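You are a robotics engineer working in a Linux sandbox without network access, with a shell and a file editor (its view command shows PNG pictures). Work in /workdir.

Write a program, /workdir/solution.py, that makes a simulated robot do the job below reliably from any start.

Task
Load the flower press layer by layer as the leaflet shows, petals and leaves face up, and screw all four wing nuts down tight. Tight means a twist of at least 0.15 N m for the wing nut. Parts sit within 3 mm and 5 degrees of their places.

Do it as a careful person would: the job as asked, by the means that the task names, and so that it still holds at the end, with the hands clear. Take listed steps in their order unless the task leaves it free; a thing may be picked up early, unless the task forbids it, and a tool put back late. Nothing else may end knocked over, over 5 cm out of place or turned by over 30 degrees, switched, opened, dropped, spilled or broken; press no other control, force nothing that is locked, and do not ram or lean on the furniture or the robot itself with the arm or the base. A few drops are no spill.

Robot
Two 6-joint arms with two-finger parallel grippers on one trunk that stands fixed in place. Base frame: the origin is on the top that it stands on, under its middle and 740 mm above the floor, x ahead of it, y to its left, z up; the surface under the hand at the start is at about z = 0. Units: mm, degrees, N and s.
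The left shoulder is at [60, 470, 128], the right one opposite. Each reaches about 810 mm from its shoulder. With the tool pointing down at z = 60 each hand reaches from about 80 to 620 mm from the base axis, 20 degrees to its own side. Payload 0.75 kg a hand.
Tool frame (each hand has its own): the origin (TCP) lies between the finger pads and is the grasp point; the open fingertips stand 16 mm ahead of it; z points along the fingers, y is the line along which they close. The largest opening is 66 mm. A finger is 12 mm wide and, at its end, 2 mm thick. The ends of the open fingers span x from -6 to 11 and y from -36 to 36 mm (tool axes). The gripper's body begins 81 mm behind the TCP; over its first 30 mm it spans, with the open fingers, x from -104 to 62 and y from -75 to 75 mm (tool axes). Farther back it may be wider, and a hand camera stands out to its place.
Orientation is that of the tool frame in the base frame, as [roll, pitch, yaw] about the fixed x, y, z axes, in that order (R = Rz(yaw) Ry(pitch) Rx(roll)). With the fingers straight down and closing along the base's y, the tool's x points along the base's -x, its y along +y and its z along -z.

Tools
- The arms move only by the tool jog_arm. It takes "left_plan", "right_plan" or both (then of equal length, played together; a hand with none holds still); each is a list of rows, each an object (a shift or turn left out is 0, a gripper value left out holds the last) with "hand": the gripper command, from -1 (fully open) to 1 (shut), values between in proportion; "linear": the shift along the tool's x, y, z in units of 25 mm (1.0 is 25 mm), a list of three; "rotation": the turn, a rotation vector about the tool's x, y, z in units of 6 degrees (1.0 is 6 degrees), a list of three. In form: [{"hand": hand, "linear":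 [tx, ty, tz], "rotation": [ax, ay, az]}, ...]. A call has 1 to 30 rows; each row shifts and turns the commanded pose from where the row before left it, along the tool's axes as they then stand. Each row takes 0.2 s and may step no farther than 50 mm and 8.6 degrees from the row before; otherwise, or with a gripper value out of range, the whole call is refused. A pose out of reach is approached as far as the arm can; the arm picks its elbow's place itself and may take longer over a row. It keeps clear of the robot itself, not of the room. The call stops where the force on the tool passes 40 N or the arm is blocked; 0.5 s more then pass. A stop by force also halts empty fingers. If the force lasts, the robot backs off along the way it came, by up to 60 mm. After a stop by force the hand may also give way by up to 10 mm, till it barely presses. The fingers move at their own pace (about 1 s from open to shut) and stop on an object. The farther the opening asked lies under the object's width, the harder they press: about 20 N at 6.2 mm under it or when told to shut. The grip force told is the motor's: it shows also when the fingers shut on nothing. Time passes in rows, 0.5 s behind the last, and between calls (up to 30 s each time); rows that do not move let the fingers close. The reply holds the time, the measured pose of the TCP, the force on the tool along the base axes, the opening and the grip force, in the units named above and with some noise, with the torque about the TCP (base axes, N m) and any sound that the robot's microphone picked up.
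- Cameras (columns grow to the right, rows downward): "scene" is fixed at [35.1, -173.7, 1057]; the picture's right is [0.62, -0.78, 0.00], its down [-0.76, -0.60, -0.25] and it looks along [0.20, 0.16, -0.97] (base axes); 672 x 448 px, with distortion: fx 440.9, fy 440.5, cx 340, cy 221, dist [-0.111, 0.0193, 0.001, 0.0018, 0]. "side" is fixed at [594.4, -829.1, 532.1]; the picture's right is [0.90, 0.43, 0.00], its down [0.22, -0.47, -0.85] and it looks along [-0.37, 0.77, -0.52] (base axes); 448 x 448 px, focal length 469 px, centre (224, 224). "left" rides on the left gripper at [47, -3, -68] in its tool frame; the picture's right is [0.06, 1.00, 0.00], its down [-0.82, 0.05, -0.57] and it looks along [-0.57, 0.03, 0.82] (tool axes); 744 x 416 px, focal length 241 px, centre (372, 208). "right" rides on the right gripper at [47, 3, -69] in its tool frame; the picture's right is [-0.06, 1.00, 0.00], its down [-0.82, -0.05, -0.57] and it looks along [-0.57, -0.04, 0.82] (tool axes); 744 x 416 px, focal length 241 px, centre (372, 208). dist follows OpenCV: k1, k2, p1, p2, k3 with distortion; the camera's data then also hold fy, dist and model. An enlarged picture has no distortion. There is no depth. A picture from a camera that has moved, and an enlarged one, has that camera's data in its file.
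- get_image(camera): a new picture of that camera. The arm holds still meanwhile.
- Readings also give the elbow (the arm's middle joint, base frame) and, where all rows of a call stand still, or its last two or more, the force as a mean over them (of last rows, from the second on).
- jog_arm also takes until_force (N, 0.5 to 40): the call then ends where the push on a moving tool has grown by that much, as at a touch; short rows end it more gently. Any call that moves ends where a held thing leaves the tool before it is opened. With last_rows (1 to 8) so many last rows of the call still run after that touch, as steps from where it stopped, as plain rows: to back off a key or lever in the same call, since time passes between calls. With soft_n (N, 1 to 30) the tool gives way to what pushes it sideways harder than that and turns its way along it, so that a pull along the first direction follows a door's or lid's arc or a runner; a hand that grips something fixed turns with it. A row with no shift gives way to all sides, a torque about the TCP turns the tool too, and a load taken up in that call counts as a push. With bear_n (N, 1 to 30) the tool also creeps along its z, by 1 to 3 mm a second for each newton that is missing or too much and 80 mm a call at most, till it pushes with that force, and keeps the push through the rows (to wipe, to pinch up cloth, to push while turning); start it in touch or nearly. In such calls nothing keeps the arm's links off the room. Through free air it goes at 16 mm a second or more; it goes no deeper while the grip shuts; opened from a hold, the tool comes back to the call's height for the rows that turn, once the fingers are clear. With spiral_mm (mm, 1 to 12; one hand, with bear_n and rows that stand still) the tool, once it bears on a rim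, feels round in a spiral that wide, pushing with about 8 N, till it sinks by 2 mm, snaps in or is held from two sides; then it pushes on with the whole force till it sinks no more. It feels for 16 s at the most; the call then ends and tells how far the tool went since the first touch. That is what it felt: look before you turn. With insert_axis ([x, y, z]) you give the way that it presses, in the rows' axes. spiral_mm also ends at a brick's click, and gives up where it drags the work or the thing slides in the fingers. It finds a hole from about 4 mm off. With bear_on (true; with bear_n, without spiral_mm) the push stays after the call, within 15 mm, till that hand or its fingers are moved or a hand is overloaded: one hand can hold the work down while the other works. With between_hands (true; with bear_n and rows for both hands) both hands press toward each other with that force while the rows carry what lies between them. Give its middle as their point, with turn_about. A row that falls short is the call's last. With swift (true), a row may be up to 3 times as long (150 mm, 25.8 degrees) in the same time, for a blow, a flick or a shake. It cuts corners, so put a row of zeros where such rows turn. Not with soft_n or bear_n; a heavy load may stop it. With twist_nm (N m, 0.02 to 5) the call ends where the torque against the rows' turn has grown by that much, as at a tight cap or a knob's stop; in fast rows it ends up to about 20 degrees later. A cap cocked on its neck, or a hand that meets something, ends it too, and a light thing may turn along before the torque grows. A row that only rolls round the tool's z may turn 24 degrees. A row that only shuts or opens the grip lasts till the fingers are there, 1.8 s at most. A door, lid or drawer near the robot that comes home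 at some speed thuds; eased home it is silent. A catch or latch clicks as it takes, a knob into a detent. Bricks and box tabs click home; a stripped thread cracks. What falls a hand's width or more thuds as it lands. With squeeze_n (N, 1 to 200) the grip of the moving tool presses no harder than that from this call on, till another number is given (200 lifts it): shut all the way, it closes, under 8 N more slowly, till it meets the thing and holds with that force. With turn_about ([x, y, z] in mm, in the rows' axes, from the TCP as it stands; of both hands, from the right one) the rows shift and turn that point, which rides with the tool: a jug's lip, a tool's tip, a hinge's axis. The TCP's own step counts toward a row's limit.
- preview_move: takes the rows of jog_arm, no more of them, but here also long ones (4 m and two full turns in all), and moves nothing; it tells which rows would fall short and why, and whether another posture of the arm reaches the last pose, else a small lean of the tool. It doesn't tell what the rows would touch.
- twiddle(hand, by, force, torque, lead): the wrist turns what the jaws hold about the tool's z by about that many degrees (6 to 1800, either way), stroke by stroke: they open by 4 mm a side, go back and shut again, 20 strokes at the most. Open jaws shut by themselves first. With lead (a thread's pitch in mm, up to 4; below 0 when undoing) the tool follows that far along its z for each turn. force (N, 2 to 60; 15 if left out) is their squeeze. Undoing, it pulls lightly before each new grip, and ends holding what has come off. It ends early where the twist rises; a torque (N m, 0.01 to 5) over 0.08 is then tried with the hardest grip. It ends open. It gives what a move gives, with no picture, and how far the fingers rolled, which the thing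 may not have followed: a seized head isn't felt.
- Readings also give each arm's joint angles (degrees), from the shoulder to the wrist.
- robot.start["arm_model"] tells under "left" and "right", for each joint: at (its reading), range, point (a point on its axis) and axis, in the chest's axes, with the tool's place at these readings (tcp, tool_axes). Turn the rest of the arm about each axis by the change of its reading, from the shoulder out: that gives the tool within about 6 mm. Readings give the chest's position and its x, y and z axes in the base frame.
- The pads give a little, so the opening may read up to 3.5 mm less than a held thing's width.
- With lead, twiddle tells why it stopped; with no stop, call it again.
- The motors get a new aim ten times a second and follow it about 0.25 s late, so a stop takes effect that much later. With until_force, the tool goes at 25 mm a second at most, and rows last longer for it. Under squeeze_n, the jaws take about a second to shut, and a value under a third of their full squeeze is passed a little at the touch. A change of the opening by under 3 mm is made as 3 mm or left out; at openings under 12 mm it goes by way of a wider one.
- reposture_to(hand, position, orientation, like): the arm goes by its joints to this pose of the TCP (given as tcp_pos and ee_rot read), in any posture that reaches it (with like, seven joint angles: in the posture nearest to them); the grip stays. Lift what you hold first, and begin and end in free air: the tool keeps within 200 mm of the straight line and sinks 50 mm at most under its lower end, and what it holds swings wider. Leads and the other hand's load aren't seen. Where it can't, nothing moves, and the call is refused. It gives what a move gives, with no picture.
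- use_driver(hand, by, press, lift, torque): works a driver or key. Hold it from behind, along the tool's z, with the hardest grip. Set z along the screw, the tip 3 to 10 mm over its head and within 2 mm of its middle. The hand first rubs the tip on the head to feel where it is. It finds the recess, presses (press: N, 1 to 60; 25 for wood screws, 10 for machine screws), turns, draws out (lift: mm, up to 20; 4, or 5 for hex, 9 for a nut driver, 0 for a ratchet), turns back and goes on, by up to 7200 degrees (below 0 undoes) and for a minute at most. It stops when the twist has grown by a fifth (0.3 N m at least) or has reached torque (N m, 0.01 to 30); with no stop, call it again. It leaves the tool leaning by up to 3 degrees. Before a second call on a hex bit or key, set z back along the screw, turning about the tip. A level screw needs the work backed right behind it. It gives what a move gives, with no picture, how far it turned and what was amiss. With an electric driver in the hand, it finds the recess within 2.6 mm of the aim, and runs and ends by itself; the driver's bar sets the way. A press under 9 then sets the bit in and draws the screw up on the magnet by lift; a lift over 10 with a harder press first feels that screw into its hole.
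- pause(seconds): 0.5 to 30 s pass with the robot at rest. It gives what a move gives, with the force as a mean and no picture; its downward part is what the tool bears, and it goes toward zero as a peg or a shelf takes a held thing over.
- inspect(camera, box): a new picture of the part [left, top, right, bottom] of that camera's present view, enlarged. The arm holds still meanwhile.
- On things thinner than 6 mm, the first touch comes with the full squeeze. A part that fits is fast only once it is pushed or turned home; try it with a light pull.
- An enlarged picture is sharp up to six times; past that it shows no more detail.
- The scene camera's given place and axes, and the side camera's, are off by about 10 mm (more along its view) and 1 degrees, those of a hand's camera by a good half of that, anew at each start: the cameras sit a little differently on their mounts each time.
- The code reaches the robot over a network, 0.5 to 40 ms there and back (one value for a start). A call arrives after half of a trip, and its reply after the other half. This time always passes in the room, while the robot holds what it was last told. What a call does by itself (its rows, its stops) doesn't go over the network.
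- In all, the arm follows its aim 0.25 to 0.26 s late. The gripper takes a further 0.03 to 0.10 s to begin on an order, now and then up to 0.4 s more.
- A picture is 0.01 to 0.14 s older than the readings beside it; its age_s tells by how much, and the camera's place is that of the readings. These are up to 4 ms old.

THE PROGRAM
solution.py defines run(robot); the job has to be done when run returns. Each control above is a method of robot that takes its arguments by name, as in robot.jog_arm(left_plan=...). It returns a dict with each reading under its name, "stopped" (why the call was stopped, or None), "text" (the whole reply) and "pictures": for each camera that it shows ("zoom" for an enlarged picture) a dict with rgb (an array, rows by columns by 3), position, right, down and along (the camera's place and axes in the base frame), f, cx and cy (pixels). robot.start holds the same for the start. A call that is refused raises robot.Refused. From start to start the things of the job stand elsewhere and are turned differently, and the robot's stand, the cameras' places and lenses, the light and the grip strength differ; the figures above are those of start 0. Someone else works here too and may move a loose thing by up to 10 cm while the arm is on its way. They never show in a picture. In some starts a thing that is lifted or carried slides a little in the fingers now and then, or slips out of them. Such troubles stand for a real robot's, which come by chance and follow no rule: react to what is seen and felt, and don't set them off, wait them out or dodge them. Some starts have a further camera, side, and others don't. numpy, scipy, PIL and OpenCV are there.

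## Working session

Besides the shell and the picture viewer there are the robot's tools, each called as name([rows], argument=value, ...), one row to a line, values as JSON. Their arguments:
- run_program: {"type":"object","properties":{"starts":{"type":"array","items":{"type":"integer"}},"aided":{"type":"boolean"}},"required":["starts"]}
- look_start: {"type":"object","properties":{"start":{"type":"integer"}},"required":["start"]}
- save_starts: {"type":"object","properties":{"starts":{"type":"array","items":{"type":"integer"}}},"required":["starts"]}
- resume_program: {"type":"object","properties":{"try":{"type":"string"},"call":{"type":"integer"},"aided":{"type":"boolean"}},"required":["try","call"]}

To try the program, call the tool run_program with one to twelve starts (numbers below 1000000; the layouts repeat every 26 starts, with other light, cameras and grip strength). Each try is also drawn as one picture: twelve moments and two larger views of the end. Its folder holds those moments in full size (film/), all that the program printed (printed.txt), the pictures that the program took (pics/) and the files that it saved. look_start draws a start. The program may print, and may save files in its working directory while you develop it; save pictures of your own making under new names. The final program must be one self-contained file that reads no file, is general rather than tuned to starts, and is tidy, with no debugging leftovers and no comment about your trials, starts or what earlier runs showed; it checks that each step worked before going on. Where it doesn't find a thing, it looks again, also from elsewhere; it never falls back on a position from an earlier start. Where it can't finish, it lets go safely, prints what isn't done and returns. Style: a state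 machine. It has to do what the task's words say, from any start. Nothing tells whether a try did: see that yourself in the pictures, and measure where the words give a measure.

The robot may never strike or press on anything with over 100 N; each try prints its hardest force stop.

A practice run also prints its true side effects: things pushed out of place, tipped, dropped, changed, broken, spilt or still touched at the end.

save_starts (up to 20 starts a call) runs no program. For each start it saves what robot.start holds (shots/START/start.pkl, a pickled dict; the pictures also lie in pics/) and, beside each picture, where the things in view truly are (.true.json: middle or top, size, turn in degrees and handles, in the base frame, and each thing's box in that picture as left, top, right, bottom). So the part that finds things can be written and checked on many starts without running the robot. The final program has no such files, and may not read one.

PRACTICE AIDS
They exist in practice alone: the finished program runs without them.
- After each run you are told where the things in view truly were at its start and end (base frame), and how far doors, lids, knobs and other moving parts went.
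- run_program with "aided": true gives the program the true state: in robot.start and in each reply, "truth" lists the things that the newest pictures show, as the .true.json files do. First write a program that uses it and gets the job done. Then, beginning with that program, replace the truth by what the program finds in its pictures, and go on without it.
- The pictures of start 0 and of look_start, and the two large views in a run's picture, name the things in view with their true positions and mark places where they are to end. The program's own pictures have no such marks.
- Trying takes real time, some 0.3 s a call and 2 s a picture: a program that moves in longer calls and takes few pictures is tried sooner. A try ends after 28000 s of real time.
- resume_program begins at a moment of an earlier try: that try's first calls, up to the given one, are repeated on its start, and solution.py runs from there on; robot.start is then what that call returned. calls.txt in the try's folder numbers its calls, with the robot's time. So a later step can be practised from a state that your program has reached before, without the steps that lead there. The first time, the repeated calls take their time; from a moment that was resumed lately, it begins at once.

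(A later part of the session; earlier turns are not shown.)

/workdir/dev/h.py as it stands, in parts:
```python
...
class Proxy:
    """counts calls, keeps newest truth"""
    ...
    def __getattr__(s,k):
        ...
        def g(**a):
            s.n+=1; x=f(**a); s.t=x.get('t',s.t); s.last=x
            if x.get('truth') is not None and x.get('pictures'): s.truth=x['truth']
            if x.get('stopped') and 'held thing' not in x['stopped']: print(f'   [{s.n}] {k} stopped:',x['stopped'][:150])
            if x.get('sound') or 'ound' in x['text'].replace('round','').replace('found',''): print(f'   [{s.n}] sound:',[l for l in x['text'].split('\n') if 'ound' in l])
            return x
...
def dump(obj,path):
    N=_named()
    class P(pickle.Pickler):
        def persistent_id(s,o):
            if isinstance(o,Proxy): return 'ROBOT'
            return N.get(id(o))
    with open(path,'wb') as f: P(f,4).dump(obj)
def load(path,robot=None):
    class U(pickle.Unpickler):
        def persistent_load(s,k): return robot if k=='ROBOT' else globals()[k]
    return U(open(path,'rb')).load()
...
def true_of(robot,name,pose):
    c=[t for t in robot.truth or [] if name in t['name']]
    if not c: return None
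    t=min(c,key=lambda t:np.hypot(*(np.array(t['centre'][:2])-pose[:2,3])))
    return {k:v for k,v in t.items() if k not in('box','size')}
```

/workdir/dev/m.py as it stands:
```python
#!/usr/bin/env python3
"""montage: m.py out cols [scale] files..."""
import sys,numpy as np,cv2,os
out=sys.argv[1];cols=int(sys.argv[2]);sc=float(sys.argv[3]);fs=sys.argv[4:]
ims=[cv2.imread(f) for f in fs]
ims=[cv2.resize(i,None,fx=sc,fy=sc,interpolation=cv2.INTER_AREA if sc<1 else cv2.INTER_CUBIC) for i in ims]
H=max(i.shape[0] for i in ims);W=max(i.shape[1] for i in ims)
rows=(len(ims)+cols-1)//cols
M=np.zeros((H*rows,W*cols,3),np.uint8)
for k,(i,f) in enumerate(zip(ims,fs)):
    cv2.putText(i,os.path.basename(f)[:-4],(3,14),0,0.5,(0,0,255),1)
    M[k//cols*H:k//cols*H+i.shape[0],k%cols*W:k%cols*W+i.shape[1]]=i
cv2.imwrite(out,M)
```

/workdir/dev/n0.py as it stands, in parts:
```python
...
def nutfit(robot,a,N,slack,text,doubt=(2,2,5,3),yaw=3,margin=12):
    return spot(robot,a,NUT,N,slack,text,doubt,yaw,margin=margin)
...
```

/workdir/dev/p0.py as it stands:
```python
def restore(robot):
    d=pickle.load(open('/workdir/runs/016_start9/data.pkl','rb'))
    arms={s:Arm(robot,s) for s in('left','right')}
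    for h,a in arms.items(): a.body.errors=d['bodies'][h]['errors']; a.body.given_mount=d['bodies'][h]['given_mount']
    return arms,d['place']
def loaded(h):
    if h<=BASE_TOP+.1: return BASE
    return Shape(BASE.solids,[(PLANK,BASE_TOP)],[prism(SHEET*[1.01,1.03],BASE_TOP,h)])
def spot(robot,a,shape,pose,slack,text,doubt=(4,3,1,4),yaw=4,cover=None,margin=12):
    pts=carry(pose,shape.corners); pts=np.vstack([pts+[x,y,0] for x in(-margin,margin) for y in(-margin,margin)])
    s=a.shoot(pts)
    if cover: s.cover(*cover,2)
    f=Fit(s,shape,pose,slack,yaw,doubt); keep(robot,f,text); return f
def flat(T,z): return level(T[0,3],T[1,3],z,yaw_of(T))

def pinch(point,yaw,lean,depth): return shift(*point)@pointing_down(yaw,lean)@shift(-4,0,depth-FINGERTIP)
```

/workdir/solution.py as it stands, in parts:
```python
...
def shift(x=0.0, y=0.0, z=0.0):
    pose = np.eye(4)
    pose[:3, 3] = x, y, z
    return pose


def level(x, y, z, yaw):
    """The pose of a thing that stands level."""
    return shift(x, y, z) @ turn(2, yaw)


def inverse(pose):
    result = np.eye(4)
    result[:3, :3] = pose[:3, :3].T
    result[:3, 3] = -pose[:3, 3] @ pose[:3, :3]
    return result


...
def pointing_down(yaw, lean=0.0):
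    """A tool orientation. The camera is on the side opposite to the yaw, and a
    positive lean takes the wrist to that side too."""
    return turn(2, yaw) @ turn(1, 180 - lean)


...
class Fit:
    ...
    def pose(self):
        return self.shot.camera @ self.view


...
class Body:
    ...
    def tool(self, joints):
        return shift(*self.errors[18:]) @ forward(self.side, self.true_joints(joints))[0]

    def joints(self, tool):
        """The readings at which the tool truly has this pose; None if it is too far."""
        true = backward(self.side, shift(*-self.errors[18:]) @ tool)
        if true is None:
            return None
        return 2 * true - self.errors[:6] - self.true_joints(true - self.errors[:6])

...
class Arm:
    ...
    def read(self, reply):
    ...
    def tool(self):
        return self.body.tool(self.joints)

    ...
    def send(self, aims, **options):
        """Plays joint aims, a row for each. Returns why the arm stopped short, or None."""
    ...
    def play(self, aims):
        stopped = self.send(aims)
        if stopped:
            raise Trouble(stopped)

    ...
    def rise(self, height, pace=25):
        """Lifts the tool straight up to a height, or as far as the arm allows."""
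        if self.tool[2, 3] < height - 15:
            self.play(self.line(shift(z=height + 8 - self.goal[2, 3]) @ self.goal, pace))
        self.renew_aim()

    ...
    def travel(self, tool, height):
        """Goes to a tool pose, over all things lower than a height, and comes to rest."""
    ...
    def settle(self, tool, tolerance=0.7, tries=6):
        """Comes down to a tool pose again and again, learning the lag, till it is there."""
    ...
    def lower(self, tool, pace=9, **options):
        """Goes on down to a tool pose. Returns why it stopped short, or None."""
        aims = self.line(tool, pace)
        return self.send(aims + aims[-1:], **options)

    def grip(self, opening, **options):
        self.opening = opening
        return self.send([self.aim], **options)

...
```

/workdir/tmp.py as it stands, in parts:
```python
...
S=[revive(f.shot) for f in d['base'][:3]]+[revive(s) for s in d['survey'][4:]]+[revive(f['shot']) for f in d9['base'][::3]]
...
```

resume_program(try="025_start9", call=513, aided=true)

```text
start 9: the program ran to its end; ended at 976 s after 42 calls; force stops 0; side effects: none; picture: runs/026_start9/film.png
truly, at the start (base frame, mm): press base middle [279.0, -42.0, 37.0], turned 86.0 degrees; press card middle [237.0, 100.0, 18.0], turned 7.0 degrees; blotter middle [398.0, 215.0, 17.0], turned 7.0 degrees; press card middle [224.0, 189.0, 18.0], turned 8.0 degrees; blotter middle [372.0, 393.0, 17.0], turned 10.0 degrees; press card middle [211.0, 278.0, 18.0], turned 10.0 degrees; blotter middle [411.0, 125.0, 17.0], turned 10.0 degrees; press card middle [198.0, 367.0, 18.0], turned 7.0 degrees; press pad middle [385.0, 304.0, 19.0], turned 8.0 degrees; top board middle [456.0, -251.0, 19.0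], turned -74.0 degrees; collar middle [96.0, -283.0, 5.0], turned 150.0 degrees; collar middle [418.0, 23.0, 5.0], turned -57.0 degrees; collar middle [269.0, -362.0, 5.0], turned -107.0 degrees; collar middle [485.0, -392.0, 5.0], turned 99.0 degrees; wing nut middle [438.0, -73.0, 7.0], turned 159.0 degrees; wing nut middle [339.0, -213.0, 7.0], turned -79.0 degrees
truly, at the end (base frame, mm): press base middle [278.0, -44.0, 37.0], turned 87.0 degrees; press card middle [276.0, -44.0, 23.0], turned 86.0 degrees; press card middle [278.0, -45.0, 28.0], turned 87.0 degrees; top board middle [279.0, -44.0, 63.0], turned 87.0 degrees; collar middle [309.0, 16.0, 61.0], turned 34.0 degrees; collar middle [253.0, 19.0, 61.0], turned -38.0 degrees; collar middle [237.0, -101.0, 65.0], turned -105.0 degrees; collar middle [303.0, -107.0, 61.0], turned 146.0 degrees; wing nut middle [438.0, -73.0, 7.0], turned 159.0 degrees; wing nut middle [339.0, -213.0, 7.0], turned -79.0 degrees; wing nut middle [310.0, 16.0, 81.0], turned -121.0 degrees; wing nut middle [49.0, -300.0, 7.0], turned -100.0 degrees; slat board middle [305.0, 246.0, 8.0], turned -82.0 degrees; leaflet middle [646.0, -72.0, 133.0], turned -87.0 degrees
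  [522] up s=0.91 n=262 (379.0 -395.7 0.8 y-2.7 t0.4)
  [525] up s=0.90 n=261 (378.7 -395.5 0.7 y-2.6 t0.3)
at [-0.76  2.96 18.16]
[304.28  21.6   -0.57]
  [531] held s=0.94 n=176 (305.1 22.8 147.0 y60.4 t2.7)
[ 0.01 -1.81  0.89 -0.73 -0.02 -0.11] 29.4
  [537] stud s=0.75 n=227 (305.3 19.8 -0.3 y-0.0 t0.0)
  [544] stud s=0.81 n=118 (305.4 19.9 -0.1 y-0.0 t0.0)
miss [-0.12 -0.12 79.44] 0.053394442205479814
above nut [-0.12 -0.12 79.44] j6 -89.6 lag [ 0.05 -2.11 -1.62  0.04  1.54 -0.14] F [1.9 4.1 4. ] T [-0.3   0.03 -0.04] gap 29.1
down nut [-0.56  0.05 70.86] j6 -89.6 lag [ 0.09 -2.12 -1.91  0.09  1.91 -0.18] F [2.1 3.3 4.8] T [-0.25  0.06 -0.02] gap 29.1
sense 1
None
turn nut [-0.47 -1.13 68.95] j6 -29.9 lag [-0.07 -1.98 -1.8  -0.08  1.4  -0.48] F [3.6 6.3 4. ] T [-0.26  0.02  0.03] gap 28.9
None
turn nut [-1.72 -0.74 68.48] j6 30.3 lag [-0.22 -1.98 -1.7  -0.09  1.39 -0.36] F [ 1.4 -0.2  2.1] T [ 0.   -0.03 -0.03] gap 28.9
None
turn nut [-1.69  1.03 68.21] j6 90.2 lag [-0.3  -1.95 -1.69 -0.02  1.61 -0.45] F [ -3.9 -10.2  -0.4] T [ 0.26 -0.15  0.02] gap 28.9
  [553] turned s=0.96 n=174 (305.5 19.5 71.2 y-121.1 t3.1)
{'name': 'wing nut', 'centre': [309.0, 16.0, 82.0], 'yaw': -122.0, 'tilt': 4, 'foot_top_z': [71.0, 92.0]}
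open nut [-4.92  2.44 67.38] j6 90.6 lag [ 0.1  -1.85 -1.73 -0.11  1.67 -0.03] F [-4.3 -9.4 -0.9] T [ 0.25 -0.03  0.  ] gap 43.9
  [555] opened s=0.37 n=243 (298.9 22.9 68.6 y-122.8 t2.3)
{'name': 'wing nut', 'centre': [310.0, 16.0, 81.0], 'yaw': -121.0, 'tilt': 0, 'foot_top_z': [71.0, 90.0]}
555
```

```bash
cd /workdir; ls runs/026_start9/pics | tail -12; python3 dev/m.py v/a.jpg 3 0.6 $(ls runs/026_start9/ov/* | tail -7) $(ls runs/026_start9/pics/*zoom*.png | tail -4 | head -2); tail -12 runs/026_start9/calls.txt | cut -c1-260
```

```text
597_zoom.json
597_zoom.png
604_zoom.json
604_zoom.png
607_zoom.json
607_zoom.png
609_zoom.json
609_zoom.png
613_zoom.json
613_zoom.png
615_zoom.json
615_zoom.png
544 964.0 s inspect
545 966.4 s jog_arm
546 968.7 s jog_arm
547 968.7 s inspect
548 970.7 s jog_arm
549 970.7 s inspect
550 972.4 s jog_arm
551 974.0 s jog_arm
552 975.1 s jog_arm
553 975.1 s inspect
554 976.3 s jog_arm
555 976.3 s inspect
```

View /workdir/v/a.jpg

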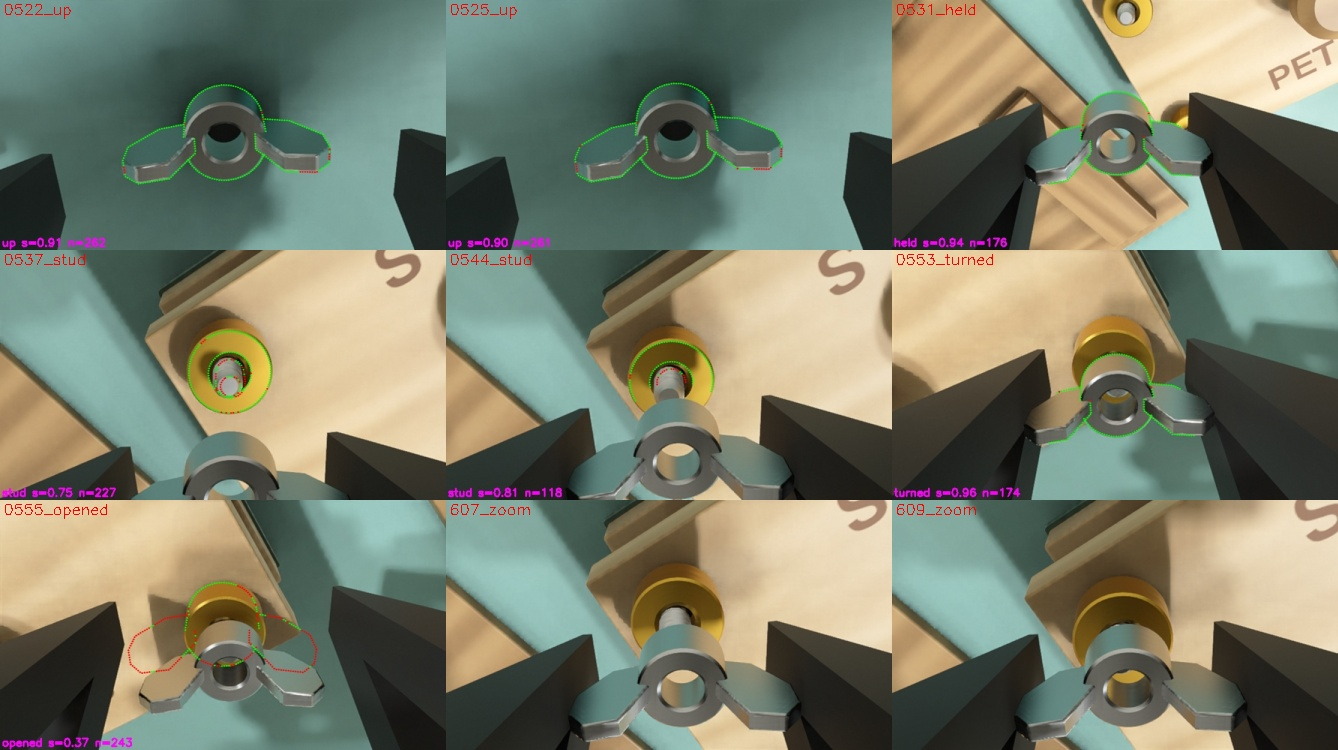

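```bash
cd /workdir; cat > dev/n3.py <<'EOF'
def run(robot):
    robot=Proxy(robot,555); st=load('/workdir/runs/026_start9/state_555.pkl',robot); arms,B,S,H=st['arms'],st['B'],st['S'],st['H']; a=arms['right']
    N=level(*S[:2],71,-121)
    f=nutfit(robot,a,N,5,'opened',(2,1,.5,3)); N=flat(f.pose,f.pose[2,3])
    def rep(t): print(t,'tool',(a.tool[:3,3]-N[:3,3]),'j6 %.1f'%a.joints[5],'lag6 %.1f'%(a.joints-a.aim)[5],'F',a.force,'T',a.torque,'gap',a.gap,robot.t)
    def over(z,j6):
        return min((flat(N,z)@pointing_down(90+y) for y in (0,180)),key=lambda T:abs(a.body.joints(T)[5]-j6))
    a.grip(44); a.rise(120); a.travel(over(110,-90),110)
    f=nutfit(robot,a,N,5,'above',(2,1,.5,3)); N=flat(f.pose,f.pose[2,3])
    a.settle(over(N[2,3]+32,-90),.5)
    f=nutfit(robot,a,N,3,'above',(2,1,.5,3)); N=flat(f.pose,f.pose[2,3])
    a.lower(over(N[2,3]+11,-90),6); rep('down')
    for k in range(20):
        a.grip(0,squeeze_n=15); rep('shut'); q=a.aim
        r=a.send([q+[0,0,0,0,0,180]],twist_nm=0.25); rep('turned')
        if r: print(robot.last['text'])
        f=nutfit(robot,a,a.tool@inverse(pointing_down(90))@shift(z=N[2,3]-a.tool[2,3]),3,'turned',(2,1,1,3),8); t=true_of(robot,'nut',f.pose); print(t)
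        a.grip(43); rep('open')
        if r: break
        a.play([q,q])
        N=flat(N,f.pose[2,3])
    dump(dict(arms=arms,B=B,S=S,N=N),f'state_{robot.n}.pkl'); print(robot.n)
EOF
cat src/[a-e]_*.py dev/h.py dev/p0.py dev/n0.py dev/n3.py > solution.py; python3 -c "import solution"
```

```text
(no output)
```

resume_program(try="026_start9", call=555, aided=true)

```text
start 9: the program ran to its end; ended at 1062 s after 53 calls; force stops 0; side effects: none; picture: runs/027_start9/film.png
truly, at the start (base frame, mm): press base middle [279.0, -42.0, 37.0], turned 86.0 degrees; press card middle [237.0, 100.0, 18.0], turned 7.0 degrees; blotter middle [398.0, 215.0, 17.0], turned 7.0 degrees; press card middle [224.0, 189.0, 18.0], turned 8.0 degrees; blotter middle [372.0, 393.0, 17.0], turned 10.0 degrees; press card middle [211.0, 278.0, 18.0], turned 10.0 degrees; blotter middle [411.0, 125.0, 17.0], turned 10.0 degrees; press card middle [198.0, 367.0, 18.0], turned 7.0 degrees; press pad middle [385.0, 304.0, 19.0], turned 8.0 degrees; top board middle [456.0, -251.0, 19.0], turned -74.0 degrees; collar middle [96.0, -283.0, 5.0], turned 150.0 degrees; collar middle [418.0, 23.0, 5.0], turned -57.0 degrees; collar middle [269.0, -362.0, 5.0], turned -107.0 degrees; collar middle [485.0, -392.0, 5.0], turned 99.0 degrees; wing nut middle [438.0, -73.0, 7.0], turned 159.0 degrees; wing nut middle [339.0, -213.0, 7.0], turned -79.0 degrees
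truly, at the end (base frame, mm): press base middle [273.0, -62.0, 37.0], turned 82.0 degrees; press card middle [272.0, -61.0, 24.0], turned 81.0 degrees; press card middle [273.0, -63.0, 28.0], turned 82.0 degrees; top board middle [273.0, -63.0, 64.0], turned 82.0 degrees; collar middle [310.0, -5.0, 61.0], turned 73.0 degrees; collar middle [255.0, 3.0, 61.0], turned -43.0 degrees; collar middle [233.0, -109.0, 66.0], turned -115.0 degrees; collar middle [292.0, -127.0, 61.0], turned 142.0 degrees; wing nut middle [438.0, -73.0, 7.0], turned 159.0 degrees; wing nut middle [339.0, -213.0, 7.0], turned -79.0 degrees; wing nut middle [310.0, -5.0, 76.0], turned -77.0 degrees; wing nut middle [49.0, -300.0, 7.0], turned -100.0 degrees; slat board middle [305.0, 246.0, 8.0], turned -82.0 degrees; leaflet middle [646.0, -72.0, 133.0], turned -87.0 degrees
centre': [309.0, 14.0, 78.0], 'yaw': 66.0, 'tilt': 0, 'foot_top_z': [69.0, 88.0]}
open tool [-0.58 -1.44  3.49] j6 87.2 lag6 -0.4 F [-1.6 -2.8 -0.9] T [ 0.15 -0.12  0.05] gap 42.8 1035.2
shut tool [-0.58 -1.95  3.39] j6 -92.7 lag6 -0.4 F [-0.8 -2.2 -2.9] T [ 0.17 -0.17  0.03] gap 25.8 1043.1
turned tool [-0.78 -2.13  3.62] j6 86.2 lag6 -1.5 F [-3.  -6.5  0.3] T [ 0.12 -0.09  0.07] gap 27.2 1045.2
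  [597] turned s=0.88 n=178 (305.1 16.6 68.3 y-116.7 t0.6)
{'name': 'wing nut', 'centre': [310.0, 13.0, 77.0], 'yaw': -116.0, 'tilt': 0, 'foot_top_z': [68.0, 87.0]}
open tool [-0.78 -2.13  3.6 ] j6 87.2 lag6 -0.4 F [-1.3 -3.  -1.9] T [0.04 0.05 0.02] gap 42.9 1046.2
shut tool [-0.39 -2.65  4.6 ] j6 -92.5 lag6 -0.1 F [-1.5  0.4  1.3] T [0.14 0.04 0.01] gap 27.0 1050.2
turned tool [-0.69 -2.15  4.41] j6 86.5 lag6 -1.2 F [ -5.2 -13.1  -0.2] T [ 0.56 -0.19  0.14] gap 27.4 1052.9
  [602] turned s=0.91 n=181 (305.3 16.6 67.6 y-116.8 t0.3)
{'name': 'wing nut', 'centre': [310.0, 13.0, 77.0], 'yaw': 63.0, 'tilt': 0, 'foot_top_z': [67.0, 86.0]}
open tool [-0.69 -2.14  4.43] j6 87.4 lag6 -0.2 F [2.7 5.2 0.9] T [-0.1   0.09 -0.02] gap 43.3 1054.1
shut tool [-6.64  0.79  4.25] j6 -92.7 lag6 -0.3 F [-0.5  1.6 -0.4] T [ 0.24 -0.19  0.07] gap 27.0 1058.5
turned tool [-3.79  1.82  8.69] j6 -40.5 lag6 0.0 F [3.2 6.  1.5] T [-0.24  0.01  0.  ] gap 0.0 1060.9
t: 1060.9
left_tcp_pos: [297.0, 517.3, 258.1]
left_ee_rot: [179.3, 4.0, 177.2]
left_wrist_force: [-1.4, 0.7, 0.0]
left_torque: [0.0, -0.01, -0.03]
left_finger_gap: 65.9
left_grip_force: 0.2
left_joint angles: [-11.5, -24.6, 0.0, 108.5, 0.3, 92.1, -14.3]
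left_elbow: [-9.0, 456.1, 426.0]
right_tcp_pos: [307.2, 18.4, 74.6]
right_ee_rot: [-178.2, -3.5, -74.8]
right_wrist_force: [3.2, 6.0, 1.5]
right_torque: [-0.24, 0.01, 0.0]
right_finger_gap: 0.0
right_grip_force: 20.6
right_joint angles: [64.5, 44.8, 0.0, 49.9, -3.7, 86.8, -40.5]
right_elbow: [168.8, -240.8, 298.9]
right joints allow a turn about the tool's z of: [210.0, -130.0]
chest position: [0.1, 0.0, 127.8]
chest axes: [[1.0, 0.0, 0.0], [0.0, 1.0, 0.0], [0.0, 0.0, 1.0]]
stops so far: 1, the hardest at 40 N
stopped in row 3 (right hand): the held thing left the tool; the commanded pose is now the measured one
  [607] turned s=0.00 n=0 (301.1 20.9 67.6 y11.5 t0.7)
{'name': 'wing nut', 'centre': [310.0, -4.0, 76.0], 'yaw': -77.0, 'tilt': 0, 'foot_top_z': [67.0, 86.0]}
open tool [-4.31  1.03  9.26] j6 -40.5 lag6 0.0 F [ -6.2 -13.   -3.8] T [ 0.23 -0.09  0.02] gap 43.3 1062.0
608
```

```bash
cd /workdir; cut -c1-170 runs/027_start9/printed.txt | head -45; cat runs/027_start9/calls.txt | tail -54 | tr '\n' ';'; python3 dev/m.py v/a.jpg 3 0.6 $(ls runs/027_start9/ov/* | tail -9)
```

```text
  [556] opened s=0.96 n=239 (305.0 20.0 71.0 y-117.7 t0.1)
  [562] above s=0.92 n=225 (304.8 19.2 70.9 y-116.9 t0.3)
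  [568] above s=0.94 n=236 (304.9 19.2 70.9 y-116.8 t0.3)
down tool [-0.58 -0.26 13.29] j6 -92.5 lag6 -0.1 F [1.3 1.1 4. ] T [-0.25  0.06 -0.06] gap 43.9 1002.0
shut tool [ 0.13 -0.18  6.66] j6 -92.5 lag6 -0.2 F [ 6.3 12.9  5. ] T [-0.25  0.18 -0.02] gap 27.9 1003.6
turned tool [-0.08 -0.37  6.15] j6 86.9 lag6 -0.7 F [ -3.8 -10.7  -0.3] T [ 0.3  -0.13  0.07] gap 27.4 1005.7
  [572] turned s=0.93 n=176 (304.8 18.9 70.8 y-116.2 t0.2)
{'name': 'wing nut', 'centre': [309.0, 15.0, 80.0], 'yaw': 63.0, 'tilt': 0, 'foot_top_z': [71.0, 90.0]}
open tool [-0.18 -0.67  5.95] j6 87.6 lag6 -0.0 F [1.  1.6 0.8] T [-0.05 -0.01  0.05] gap 43.3 1006.7
shut tool [-0.58 -0.86  5.9 ] j6 -92.6 lag6 -0.3 F [-1.1 -2.6  0.5] T [-0.03  0.   -0.01] gap 27.6 1010.7
turned tool [ 0.22 -1.46  5.97] j6 86.9 lag6 -0.7 F [-2.2 -7.2 -0.1] T [ 0.16 -0.01  0.02] gap 27.6 1012.9
  [577] turned s=0.97 n=176 (304.6 18.1 70.4 y-116.2 t0.3)
{'name': 'wing nut', 'centre': [309.0, 14.0, 79.0], 'yaw': -116.0, 'tilt': 0, 'foot_top_z': [70.0, 89.0]}
open tool [ 0.11 -1.66  5.97] j6 87.5 lag6 -0.1 F [-3.8 -8.7 -1.6] T [ 0.2  -0.13  0.04] gap 43.5 1013.8
shut tool [-0.28 -1.14  5.99] j6 -92.6 lag6 -0.2 F [ -7.1 -13.2  -0.3] T [ 0.31 -0.17  0.01] gap 27.4 1017.9
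turned tool [-0.08 -1.44  5.38] j6 87.0 lag6 -0.7 F [2.5 4.3 1.6] T [-0.12  0.14 -0.01] gap 27.6 1020.0
  [582] turned s=0.93 n=175 (304.5 18.0 69.7 y-114.6 t0.3)
{'name': 'wing nut', 'centre': [309.0, 14.0, 79.0], 'yaw': 64.0, 'tilt': 0, 'foot_top_z': [69.0, 88.0]}
open tool [-0.47 -1.03  5.31] j6 87.2 lag6 -0.5 F [2.5 3.6 1.3] T [-0.28  0.06  0.01] gap 43.5 1021.0
shut tool [ 0.13 -1.43  4.87] j6 -92.4 lag6 -0.1 F [3.8 9.3 6.4] T [-0.14  0.19 -0.04] gap 27.2 1025.0
turned tool [ 0.12 -1.35  4.04] j6 86.7 lag6 -0.9 F [ -5.2 -10.3  -0.2] T [ 0.27 -0.15  0.05] gap 27.0 1027.1
  [587] turned s=0.98 n=173 (304.8 18.1 69.1 y-114.1 t0.2)
{'name': 'wing nut', 'centre': [309.0, 14.0, 78.0], 'yaw': -115.0, 'tilt': 0, 'foot_top_z': [69.0, 88.0]}
open tool [-0.47 -1.14  4.09] j6 87.1 lag6 -0.5 F [0.2 1.2 0.4] T [-0.09 -0.04  0.03] gap 42.9 1028.1
shut tool [-0.18 -1.64  3.47] j6 -92.4 lag6 -0.0 F [ 2.   4.4 -0.2] T [-0.31  0.03 -0.01] gap 26.8 1032.1
turned tool [-0.18 -1.65  3.25] j6 87.1 lag6 -0.6 F [ 1.9  3.3 -0.1] T [-0.15  0.17  0.01] gap 26.8 1034.3
  [592] turned s=0.84 n=175 (304.7 17.7 68.6 y-114.2 t0.6)
{'name': 'wing nut', 'centre': [309.0, 14.0, 78.0], 'yaw': 66.0, 'tilt': 0, 'foot_top_z': [69.0, 88.0]}
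open tool [-0.58 -1.44  3.49] j6 87.2 lag6 -0.4 F [-1.6 -2.8 -0.9] T [ 0.15 -0.12  0.05] gap 42.8 1035.2
shut tool [-0.58 -1.95  3.39] j6 -92.7 lag6 -0.4 F [-0.8 -2.2 -2.9] T [ 0.17 -0.17  0.03] gap 25.8 1043.1
turned tool [-0.78 -2.13  3.62] j6 86.2 lag6 -1.5 F [-3.  -6.5  0.3] T [ 0.12 -0.09  0.07] gap 27.2 1045.2
  [597] turned s=0.88 n=178 (305.1 16.6 68.3 y-116.7 t0.6)
{'name': 'wing nut', 'centre': [310.0, 13.0, 77.0], 'yaw': -116.0, 'tilt': 0, 'foot_top_z': [68.0, 87.0]}
open tool [-0.78 -2.13  3.6 ] j6 87.2 lag6 -0.4 F [-1.3 -3.  -1.9] T [0.04 0.05 0.02] gap 42.9 1046.2
shut tool [-0.39 -2.65  4.6 ] j6 -92.5 lag6 -0.1 F [-1.5  0.4  1.3] T [0.14 0.04 0.01] gap 27.0 1050.2
turned tool [-0.69 -2.15  4.41] j6 86.5 lag6 -1.2 F [ -5.2 -13.1  -0.2] T [ 0.56 -0.19  0.14] gap 27.4 1052.9
  [602] turned s=0.91 n=181 (305.3 16.6 67.6 y-116.8 t0.3)
{'name': 'wing nut', 'centre': [310.0, 13.0, 77.0], 'yaw': 63.0, 'tilt': 0, 'foot_top_z': [67.0, 86.0]}
open tool [-0.69 -2.14  4.43] j6 87.4 lag6 -0.2 F [2.7 5.2 0.9] T [-0.1   0.09 -0.02] gap 43.3 1054.1
shut tool [-6.64  0.79  4.25] j6 -92.7 lag6 -0.3 F [-0.5  1.6 -0.4] T [ 0.24 -0.19  0.07] gap 27.0 1058.5
turned tool [-3.79  1.82  8.69] j6 -40.5 lag6 0.0 F [3.2 6.  1.5] T [-0.24  0.01  0.  ] gap 0.0 1060.9
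t: 1060.9
left_tcp_pos: [297.0, 517.3, 258.1]
left_ee_rot: [179.3, 4.0, 177.2]
left_wrist_force: [-1.4, 0.7, 0.0]
555 975.7 s inspect;556 975.7 s inspect;557 976.5 s jog_arm;558 977.8 s jog_arm;559 982.3 s jog_arm;560 986.9 s jog_arm;561 988.4 s jog_arm;562 988.4 s inspect;563 990.7 s jog_arm;564 993.1 s jog_arm;565 995.4 s jog_arm;566 997.7 s jog_arm;567 1000.1 s jog_arm;568 1000.1 s inspect;569 1002.0 s jog_arm;570 1003.6 s jog_arm;571 1005.7 s jog_arm;572 1005.7 s inspect;573 1006.7 s jog_arm;574 1009.0 s jog_arm;575 1010.7 s jog_arm;576 1012.9 s jog_arm;577 1012.9 s inspect;578 1013.8 s jog_arm;579 1016.1 s jog_arm;580 1017.9 s jog_arm;581 1020.0 s jog_arm;582 1020.0 s inspect;583 1021.0 s jog_arm;584 1023.3 s jog_arm;585 1025.0 s jog_arm;586 1027.1 s jog_arm;587 1027.1 s inspect;588 1028.1 s jog_arm;589 1030.4 s jog_arm;590 1032.1 s jog_arm;591 1034.3 s jog_arm;592 1034.3 s inspect;593 1035.2 s jog_arm;594 1037.6 s jog_arm;595 1043.1 s jog_arm;596 1045.2 s jog_arm;597 1045.2 s inspect;598 1046.2 s jog_arm;599 1048.5 s jog_arm;600 1050.2 s jog_arm;601 1052.9 s jog_arm;602 1052.9 s inspect;603 1054.1 s jog_arm;604 1056.4 s jog_arm;605 1058.5 s jog_arm;606 1060.9 s jog_arm;607 1060.9 s inspect;608 1062.0 s jog_arm;
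```

View /workdir/v/a.jpg

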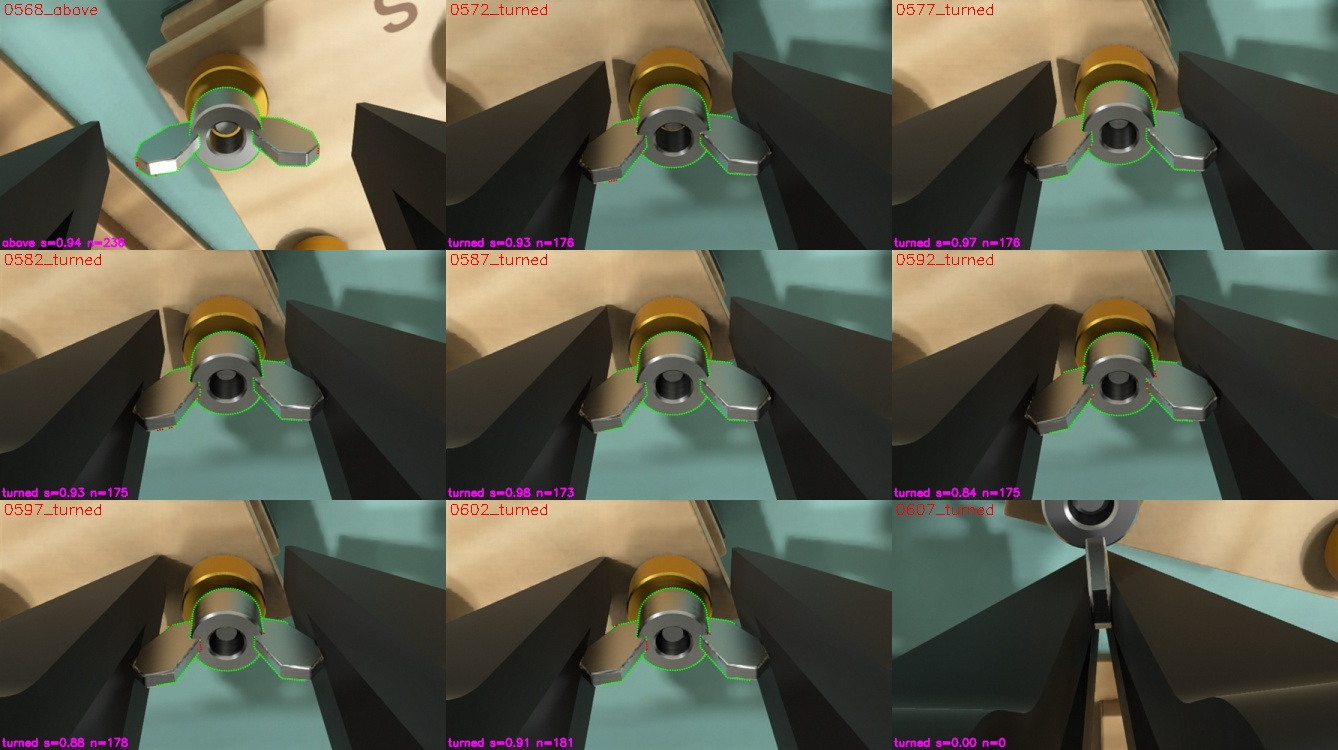

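```bash
cd /workdir; python3 - <<'EOF'
s=open('dev/h.py').read()
s=s.replace("""            if x.get('truth') is not None""","""            with open('log.txt','a') as o:
                sd='left' if ('left_plan' in a or a.get('hand')=='left' or a.get('camera')=='left') else 'right'
                extra=[l for l in x['text'].split('\\n') if not l.startswith(('t:','left_','right_','chest','left joints','right joints','stops so far'))]
                print(s.n,k,s.t,sd,len(a.get(sd+'_plan',[])),{u:v for u,v in a.items() if not u.endswith('plan') and u not in('box','like','orientation','position','camera')},*[x.get(sd+u,'') for u in('_tcp_pos','_joint angles','_wrist_force','_torque','_finger_gap','_grip_force')],*(extra if k not in('inspect','get_image') else []),file=o)
            if x.get('truth') is not None""")
open('dev/h.py','w').write(s)
EOF
cat src/[a-e]_*.py dev/h.py dev/p0.py dev/n0.py dev/n3.py > solution.py; python3 -c "import solution"
```

```text
(no output)
```

resume_program(try="026_start9", call=555, aided=true)

```text
start 9: the program ran to its end; ended at 1067 s after 62 calls; force stops 0; side effects: none; picture: runs/028_start9/film.png
truly, at the start (base frame, mm): press base middle [279.0, -42.0, 37.0], turned 86.0 degrees; press card middle [237.0, 100.0, 18.0], turned 7.0 degrees; blotter middle [398.0, 215.0, 17.0], turned 7.0 degrees; press card middle [224.0, 189.0, 18.0], turned 8.0 degrees; blotter middle [372.0, 393.0, 17.0], turned 10.0 degrees; press card middle [211.0, 278.0, 18.0], turned 10.0 degrees; blotter middle [411.0, 125.0, 17.0], turned 10.0 degrees; press card middle [198.0, 367.0, 18.0], turned 7.0 degrees; press pad middle [385.0, 304.0, 19.0], turned 8.0 degrees; top board middle [456.0, -251.0,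 19.0], turned -74.0 degrees; collar middle [96.0, -283.0, 5.0], turned 150.0 degrees; collar middle [418.0, 23.0, 5.0], turned -57.0 degrees; collar middle [269.0, -362.0, 5.0], turned -107.0 degrees; collar middle [485.0, -392.0, 5.0], turned 99.0 degrees; wing nut middle [438.0, -73.0, 7.0], turned 159.0 degrees; wing nut middle [339.0, -213.0, 7.0], turned -79.0 degrees
truly, at the end (base frame, mm): press base middle [278.0, -47.0, 37.0], turned 86.0 degrees; press card middle [277.0, -47.0, 24.0], turned 85.0 degrees; press card middle [278.0, -48.0, 28.0], turned 86.0 degrees; top board middle [279.0, -47.0, 64.0], turned 86.0 degrees; collar middle [311.0, 12.0, 61.0], turned 4.0 degrees; collar middle [255.0, 16.0, 61.0], turned -39.0 degrees; collar middle [236.0, -103.0, 66.0], turned -105.0 degrees; collar middle [302.0, -111.0, 61.0], turned 145.0 degrees; wing nut middle [438.0, -73.0, 7.0], turned 159.0 degrees; wing nut middle [339.0, -213.0, 7.0], turned -79.0 degrees; wing nut middle [311.0, 13.0, 76.0], turned 92.0 degrees; wing nut middle [49.0, -300.0, 7.0], turned -100.0 degrees; slat board middle [305.0, 246.0, 8.0], turned -82.0 degrees; leaflet middle [646.0, -72.0, 133.0], turned -87.0 degrees
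 'centre': [310.0, 14.0, 77.0], 'yaw': 72.0, 'tilt': 0, 'foot_top_z': [68.0, 87.0]}
open tool [ 0.11 -1.48  7.14] j6 87.5 lag6 -0.2 F [ 6.2 12.9  1.3] T [-0.2   0.14 -0.01] gap 42.8 1046.2
shut tool [ 0.21 -0.88 10.55] j6 -92.5 lag6 -0.2 F [ 4.9 13.9  6.6] T [-0.24  0.02 -0.04] gap 28.1 1050.1
turned tool [ 1.02 -1.18 10.32] j6 87.2 lag6 -0.5 F [2.5 3.6 0.7] T [ 0.26 -0.02  0.03] gap 28.1 1052.2
  [606] turned s=0.87 n=172 (305.4 18.5 67.0 y-106.9 t0.5)
{'name': 'wing nut', 'centre': [310.0, 14.0, 76.0], 'yaw': -107.0, 'tilt': 0, 'foot_top_z': [67.0, 86.0]}
open tool [ 0.52 -1.17  9.87] j6 87.4 lag6 -0.3 F [4.  7.6 2. ] T [-0.23  0.07 -0.03] gap 43.1 1053.2
shut tool [ 0.41 -2.29  8.51] j6 -92.4 lag6 -0.1 F [ 3.6  5.7 -0.7] T [-0.2   0.14 -0.02] gap 27.6 1057.2
turned tool [-0.1  -2.38  8.62] j6 87.2 lag6 -0.5 F [-1.9 -4.4  0. ] T [-0.26  0.12 -0.01] gap 27.2 1059.5
  [611] turned s=0.63 n=172 (304.3 17.7 66.7 y-114.0 t1.4)
{'name': 'wing nut', 'centre': [311.0, 13.0, 76.0], 'yaw': 81.0, 'tilt': 0, 'foot_top_z': [66.0, 85.0]}
open tool [-0.   -2.39  8.59] j6 87.2 lag6 -0.5 F [4.  8.  1.3] T [-0.2   0.19 -0.01] gap 42.9 1060.5
shut tool [ 0.6  -2.29 10.28] j6 -92.4 lag6 -0.1 F [2.3 4.5 0. ] T [ 0.08 -0.14  0.  ] gap 27.4 1064.4
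turned tool [ 0.82 -1.49  9.6 ] j6 -41.3 lag6 0.0 F [-1.9 -5.3  0.2] T [ 0.27 -0.09 -0.03] gap 17.1 1065.8
t: 1065.8
left_tcp_pos: [296.9, 517.4, 258.1]
left_ee_rot: [179.3, 4.0, 177.2]
left_wrist_force: [-0.6, 0.0, -0.9]
left_torque: [0.0, 0.01, -0.01]
left_finger_gap: 65.9
left_grip_force: 0.1
left_joint angles: [-11.5, -24.6, 0.0, 108.5, 0.3, 92.1, -14.3]
left_elbow: [-9.2, 456.0, 426.0]
right_tcp_pos: [311.8, 15.3, 74.7]
right_ee_rot: [-178.0, -3.8, -74.4]
right_wrist_force: [-1.9, -5.3, 0.2]
right_torque: [0.27, -0.09, -0.03]
right_finger_gap: 17.1
right_grip_force: 13.9
right_joint angles: [64.0, 44.5, 0.0, 50.5, -4.0, 86.5, -41.4]
right_elbow: [170.9, -242.9, 300.0]
right joints allow a turn about the tool's z of: [210.0, -130.0]
chest position: [0.1, 0.0, 127.8]
chest axes: [[1.0, 0.0, 0.0], [0.0, 1.0, 0.0], [0.0, 0.0, 1.0]]
stops so far: 1, the hardest at 40 N
stopped in row 3 (right hand): the held thing left the tool; the commanded pose is now the measured one
  [616] turned s=0.60 n=127 (306.6 16.9 65.9 y3.9 t0.4)
{'name': 'wing nut', 'centre': [311.0, 13.0, 76.0], 'yaw': 92.0, 'tilt': 0, 'foot_top_z': [66.0, 85.0]}
open tool [ 0.42 -1.28  9.25] j6 -41.4 lag6 -0.1 F [2.  4.9 2. ] T [-0.24 -0.03 -0.02] gap 43.1 1067.0
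617
```

```bash
cd /workdir; grep -v inspect runs/028_start9/log.txt | cut -c1-250
```

```text
557 jog_arm 976.5 right 1 {} [308.8, 17.9, 81.9] [64.2, 44.4, 0.0, 49.3, -3.3, 87.6, 90.3] [0.3, 0.2, 2.0] [-0.27, 0.07, 0.0] 43.9 0.1
558 jog_arm 977.8 right 4 {} [308.8, 18.0, 120.4] [64.2, 44.6, 0.0, 41.5, -3.3, 95.2, 90.4] [-8.7, -16.4, -4.3] [0.2, -0.13, 0.04] 43.9 0.1
559 jog_arm 982.3 right 20 {} [310.4, 19.3, 126.4] [64.2, 44.7, 0.0, 40.3, -3.5, 95.8, -0.6] [3.0, 6.5, 0.0] [0.06, 0.01, -0.03] 43.9 0.1
560 jog_arm 986.8 right 20 {} [311.5, 18.5, 133.3] [64.2, 43.8, 0.0, 40.7, -4.1, 95.5, -91.6] [7.9, 13.5, 1.0] [-0.1, 0.1, 0.0] 43.9 0.1
561 jog_arm 988.4 right 5 {} [311.7, 19.2, 125.3] [64.2, 43.7, 0.0, 42.4, -4.1, 93.9, -91.8] [9.7, 20.1, 3.5] [-0.24, 0.07, -0.04] 43.9 0.0
563 jog_arm 990.7 right 9 {} [311.1, 19.2, 136.0] [64.2, 41.2, 0.0, 44.8, -3.9, 91.7, -92.7] [1.3, 2.9, 5.2] [-0.28, 0.08, -0.02] 43.9 0.1
564 jog_arm 993.0 right 9 {} [310.3, 17.1, 108.7] [64.2, 43.3, 0.0, 46.2, -3.9, 90.9, -92.5] [-1.4, -1.0, 3.3] [-0.28, 0.16, 0.0] 43.9 0.1
565 jog_arm 995.4 right 9 {} [310.7, 17.0, 104.3] [64.2, 43.5, 0.0, 46.7, -3.9, 90.4, -92.4] [1.7, 4.1, 3.5] [-0.13, 0.16, 0.03] 43.9 0.1
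566 jog_arm 997.8 right 9 {} [310.6, 16.6, 99.0] [64.2, 43.9, 0.0, 47.1, -3.9, 90.1, -92.4] [-5.8, -12.4, -2.4] [0.16, -0.16, 0.0] 43.9 0.2
568 jog_arm 999.8 right 7 {} [311.1, 16.9, 85.1] [64.2, 44.1, 0.0, 49.4, -4.0, 87.5, -92.4] [1.2, 3.1, 4.1] [-0.2, 0.14, -0.02] 43.9 0.0
569 jog_arm 1001.3 right 1 {'squeeze_n': 15} [311.6, 16.3, 81.9] [64.1, 44.1, 0.0, 50.0, -4.0, 86.9, -92.4] [-0.9, -1.5, 1.7] [0.09, 0.05, 0.01] 28.7 15.4
570 jog_arm 1003.4 right 8 {'twist_nm': 0.25} [310.6, 16.9, 80.9] [64.2, 44.1, 0.0, 50.1, -3.9, 86.8, 86.9] [5.5, 11.4, 6.5] [-0.25, 0.05, 0.02] 28.7 15.4
572 jog_arm 1004.4 right 1 {} [310.5, 16.3, 79.1] [64.2, 44.1, 0.0, 50.5, -3.9, 86.5, 87.4] [3.6, 8.2, 2.8] [-0.23, 0.07, 0.0] 42.6 0.1
573 jog_arm 1006.7 right 9 {} [310.4, 16.8, 79.6] [64.2, 44.3, 0.0, 50.0, -3.9, 86.9, -92.2] [1.0, 3.4, 1.9] [-0.28, 0.15, 0.0] 42.6 0.0
574 jog_arm 1008.2 right 1 {'squeeze_n': 15} [310.5, 17.0, 79.5] [64.2, 44.3, 0.0, 50.0, -3.9, 86.9, -92.2] [-0.7, -0.2, 0.9] [-0.18, 0.11, 0.01] 28.5 13.3
575 jog_arm 1010.6 right 8 {'twist_nm': 0.25} [311.7, 16.2, 79.3] [64.1, 44.5, 0.0, 49.7, -4.0, 87.1, 87.2] [-3.6, -10.0, -0.4] [0.24, -0.09, 0.06] 28.3 12.4
577 jog_arm 1011.5 right 1 {} [311.7, 16.2, 79.3] [64.1, 44.5, 0.0, 49.7, -3.9, 87.1, 87.4] [-2.0, -5.6, -0.1] [0.08, -0.05, 0.0] 43.3 0.1
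578 jog_arm 1013.9 right 9 {} [311.8, 15.8, 77.5] [64.1, 44.5, 0.0, 50.0, -4.1, 86.9, -92.5] [2.7, 6.8, 2.3] [-0.23, 0.1, -0.01] 43.3 0.0
579 jog_arm 1015.4 right 1 {'squeeze_n': 15} [311.6, 16.3, 77.5] [64.1, 44.5, 0.0, 50.0, -4.0, 86.8, -92.5] [-3.6, -6.5, 0.0] [0.25, -0.13, 0.02] 28.3 12.2
580 jog_arm 1017.5 right 8 {'twist_nm': 0.25} [311.0, 16.4, 76.3] [64.1, 44.5, 0.0, 50.3, -3.8, 86.5, 86.7] [6.6, 15.1, 5.2] [-0.21, 0.13, -0.02] 28.3 12.7
582 jog_arm 1018.5 right 1 {} [310.1, 14.9, 76.2] [64.1, 44.5, 0.0, 50.2, -3.8, 87.0, 87.1] [-6.8, -11.9, -3.5] [0.21, -0.17, 0.0] 43.3 0.0
583 jog_arm 1020.8 right 9 {} [311.0, 15.1, 77.2] [64.1, 44.5, 0.0, 50.0, -4.0, 87.2, -92.4] [-0.1, 1.7, 0.4] [-0.14, 0.11, -0.05] 43.3 0.1
584 jog_arm 1022.3 right 1 {'squeeze_n': 15} [311.2, 16.3, 76.5] [64.1, 44.5, 0.0, 50.2, -4.0, 86.6, -92.4] [-4.0, -7.2, 0.5] [0.27, -0.14, -0.03] 28.1 12.7
585 jog_arm 1024.5 right 8 {'twist_nm': 0.25} [311.4, 16.0, 76.5] [64.1, 44.6, 0.0, 50.1, -4.0, 86.7, 86.9] [-4.3, -10.5, -0.3] [0.33, -0.1, 0.08] 28.1 12.2
587 jog_arm 1025.4 right 1 {} [311.3, 15.5, 77.9] [64.1, 44.6, 0.0, 49.8, -4.0, 87.2, 87.3] [-2.6, -5.7, -0.7] [0.04, -0.05, 0.01] 43.1 0.0
588 jog_arm 1027.7 right 9 {} [311.7, 15.6, 77.2] [64.1, 44.6, 0.0, 50.0, -4.1, 87.0, -92.3] [0.9, 1.1, 0.9] [0.03, 0.04, -0.02] 43.1 0.0
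589 jog_arm 1029.2 right 1 {'squeeze_n': 15} [311.3, 15.8, 77.0] [64.1, 44.6, 0.0, 50.0, -4.0, 86.9, -92.6] [-0.7, -1.7, 0.1] [0.19, -0.06, 0.05] 28.3 12.2
590 jog_arm 1031.4 right 8 {'twist_nm': 0.25} [311.5, 15.7, 76.1] [64.0, 44.5, 0.0, 50.2, -3.9, 86.7, 86.6] [3.7, 5.9, 0.3] [-0.05, -0.05, 0.03] 28.3 12.5
592 jog_arm 1032.3 right 1 {} [310.8, 14.1, 76.5] [64.0, 44.6, 0.0, 50.1, -3.9, 87.2, 87.3] [-0.2, -0.4, -0.5] [-0.2, 0.17, 0.01] 43.3 0.0
593 jog_arm 1034.7 right 9 {} [311.0, 15.5, 77.8] [64.2, 44.6, 0.0, 49.9, -4.2, 87.3, -92.3] [-2.4, -4.2, 0.5] [-0.21, 0.0, -0.03] 43.3 0.2
594 jog_arm 1036.2 right 1 {'squeeze_n': 15} [310.8, 16.3, 77.4] [64.2, 44.6, 0.0, 49.9, -4.0, 86.9, -92.5] [-3.1, -5.9, -0.6] [0.24, -0.15, 0.02] 28.3 12.5
595 jog_arm 1038.3 right 8 {'twist_nm': 0.25} [312.2, 15.6, 75.5] [64.0, 44.6, 0.0, 50.3, -3.9, 86.5, 86.8] [0.2, -0.8, 0.3] [0.21, -0.27, 0.04] 27.9 14.9
597 jog_arm 1039.3 right 1 {} [311.7, 14.8, 76.3] [64.0, 44.6, 0.0, 50.1, -3.9, 87.1, 87.3] [-6.6, -13.8, -2.1] [0.21, -0.12, -0.01] 42.9 0.1
598 jog_arm 1041.6 right 9 {} [312.1, 14.8, 76.3] [64.0, 44.6, 0.0, 50.1, -4.1, 86.9, -92.3] [2.4, 6.0, 1.7] [-0.17, 0.09, -0.03] 42.9 0.1
599 jog_arm 1043.1 right 1 {'squeeze_n': 15} [311.8, 15.6, 75.9] [64.0, 44.6, 0.0, 50.1, -3.9, 86.8, -92.7] [-3.2, -6.7, 0.1] [0.24, -0.11, 0.01] 28.1 12.3
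600 jog_arm 1045.3 right 8 {'twist_nm': 0.25} [311.4, 15.8, 74.7] [64.1, 44.6, 0.0, 50.4, -3.9, 86.5, 86.8] [-3.0, -7.4, 0.8] [0.25, -0.15, 0.04] 27.7 15.7
602 jog_arm 1046.2 right 1 {} [311.1, 15.3, 73.7] [64.1, 44.5, 0.0, 50.7, -3.9, 86.4, 87.5] [6.2, 12.9, 1.3] [-0.2, 0.14, -0.01] 42.8 0.1
603 jog_arm 1048.6 right 9 {} [311.7, 15.0, 76.9] [64.1, 44.6, 0.0, 50.0, -4.1, 87.1, -92.4] [-3.8, -8.5, -1.8] [0.23, -0.09, -0.01] 42.8 0.1
604 jog_arm 1050.1 right 1 {'squeeze_n': 15} [311.2, 15.9, 76.7] [64.1, 44.6, 0.0, 50.0, -4.0, 86.9, -92.5] [4.9, 13.9, 6.6] [-0.24, 0.02, -0.04] 28.1 11.4
605 jog_arm 1052.2 right 8 {'twist_nm': 0.25} [312.0, 15.6, 76.5] [64.0, 44.5, 0.0, 50.1, -4.0, 86.9, 87.1] [2.5, 3.6, 0.7] [0.26, -0.02, 0.03] 28.1 11.9
607 jog_arm 1053.2 right 1 {} [311.5, 15.6, 76.0] [64.0, 44.5, 0.0, 50.2, -3.9, 86.8, 87.3] [4.0, 7.6, 2.0] [-0.23, 0.07, -0.03] 43.1 0.1
608 jog_arm 1055.5 right 9 {} [311.3, 15.2, 76.1] [64.1, 44.5, 0.0, 50.2, -4.0, 86.9, -92.2] [3.5, 7.8, 1.6] [-0.14, 0.1, -0.01] 43.1 0.1
609 jog_arm 1057.2 right 1 {'squeeze_n': 15} [311.4, 14.5, 73.9] [64.0, 44.5, 0.0, 50.7, -4.0, 86.5, -92.5] [3.6, 5.7, -0.7] [-0.2, 0.14, -0.02] 27.6 12.0
610 jog_arm 1059.5 right 8 {'twist_nm': 0.25} [310.9, 14.4, 74.0] [64.0, 44.6, 0.0, 50.6, -3.9, 86.6, 87.1] [-1.9, -4.4, 0.0] [-0.26, 0.12, -0.01] 27.2 15.4
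612 jog_arm 1060.5 right 1 {} [311.0, 14.4, 74.0] [64.1, 44.5, 0.0, 50.6, -3.9, 86.6, 87.2] [4.0, 8.0, 1.3] [-0.2, 0.19, -0.01] 42.9 0.1
613 jog_arm 1062.8 right 9 {} [311.5, 15.0, 75.3] [64.1, 44.5, 0.0, 50.3, -4.0, 86.7, -92.3] [5.5, 10.5, 2.2] [-0.23, 0.19, -0.06] 42.9 0.1
614 jog_arm 1064.4 right 1 {'squeeze_n': 15} [311.6, 14.5, 75.4] [64.0, 44.5, 0.0, 50.4, -4.1, 86.9, -92.4] [2.3, 4.5, 0.0] [0.08, -0.14, 0.0] 27.4 16.2
615 jog_arm 1065.8 right 8 {'twist_nm': 0.25} [311.8, 15.3, 74.7] [64.0, 44.5, 0.0, 50.5, -4.0, 86.5, -41.4] [-1.9, -5.3, 0.2] [0.27, -0.09, -0.03] 17.1 13.9 stopped in row 3 (right hand): the held thing left the tool; the commanded pose is now the m
617 jog_arm 1067.0 right 1 {} [311.4, 15.5, 74.3] [64.0, 44.5, 0.0, 50.6, -3.9, 86.4, -41.5] [2.0, 4.9, 2.0] [-0.24, -0.03, -0.02] 43.1 0.1
```

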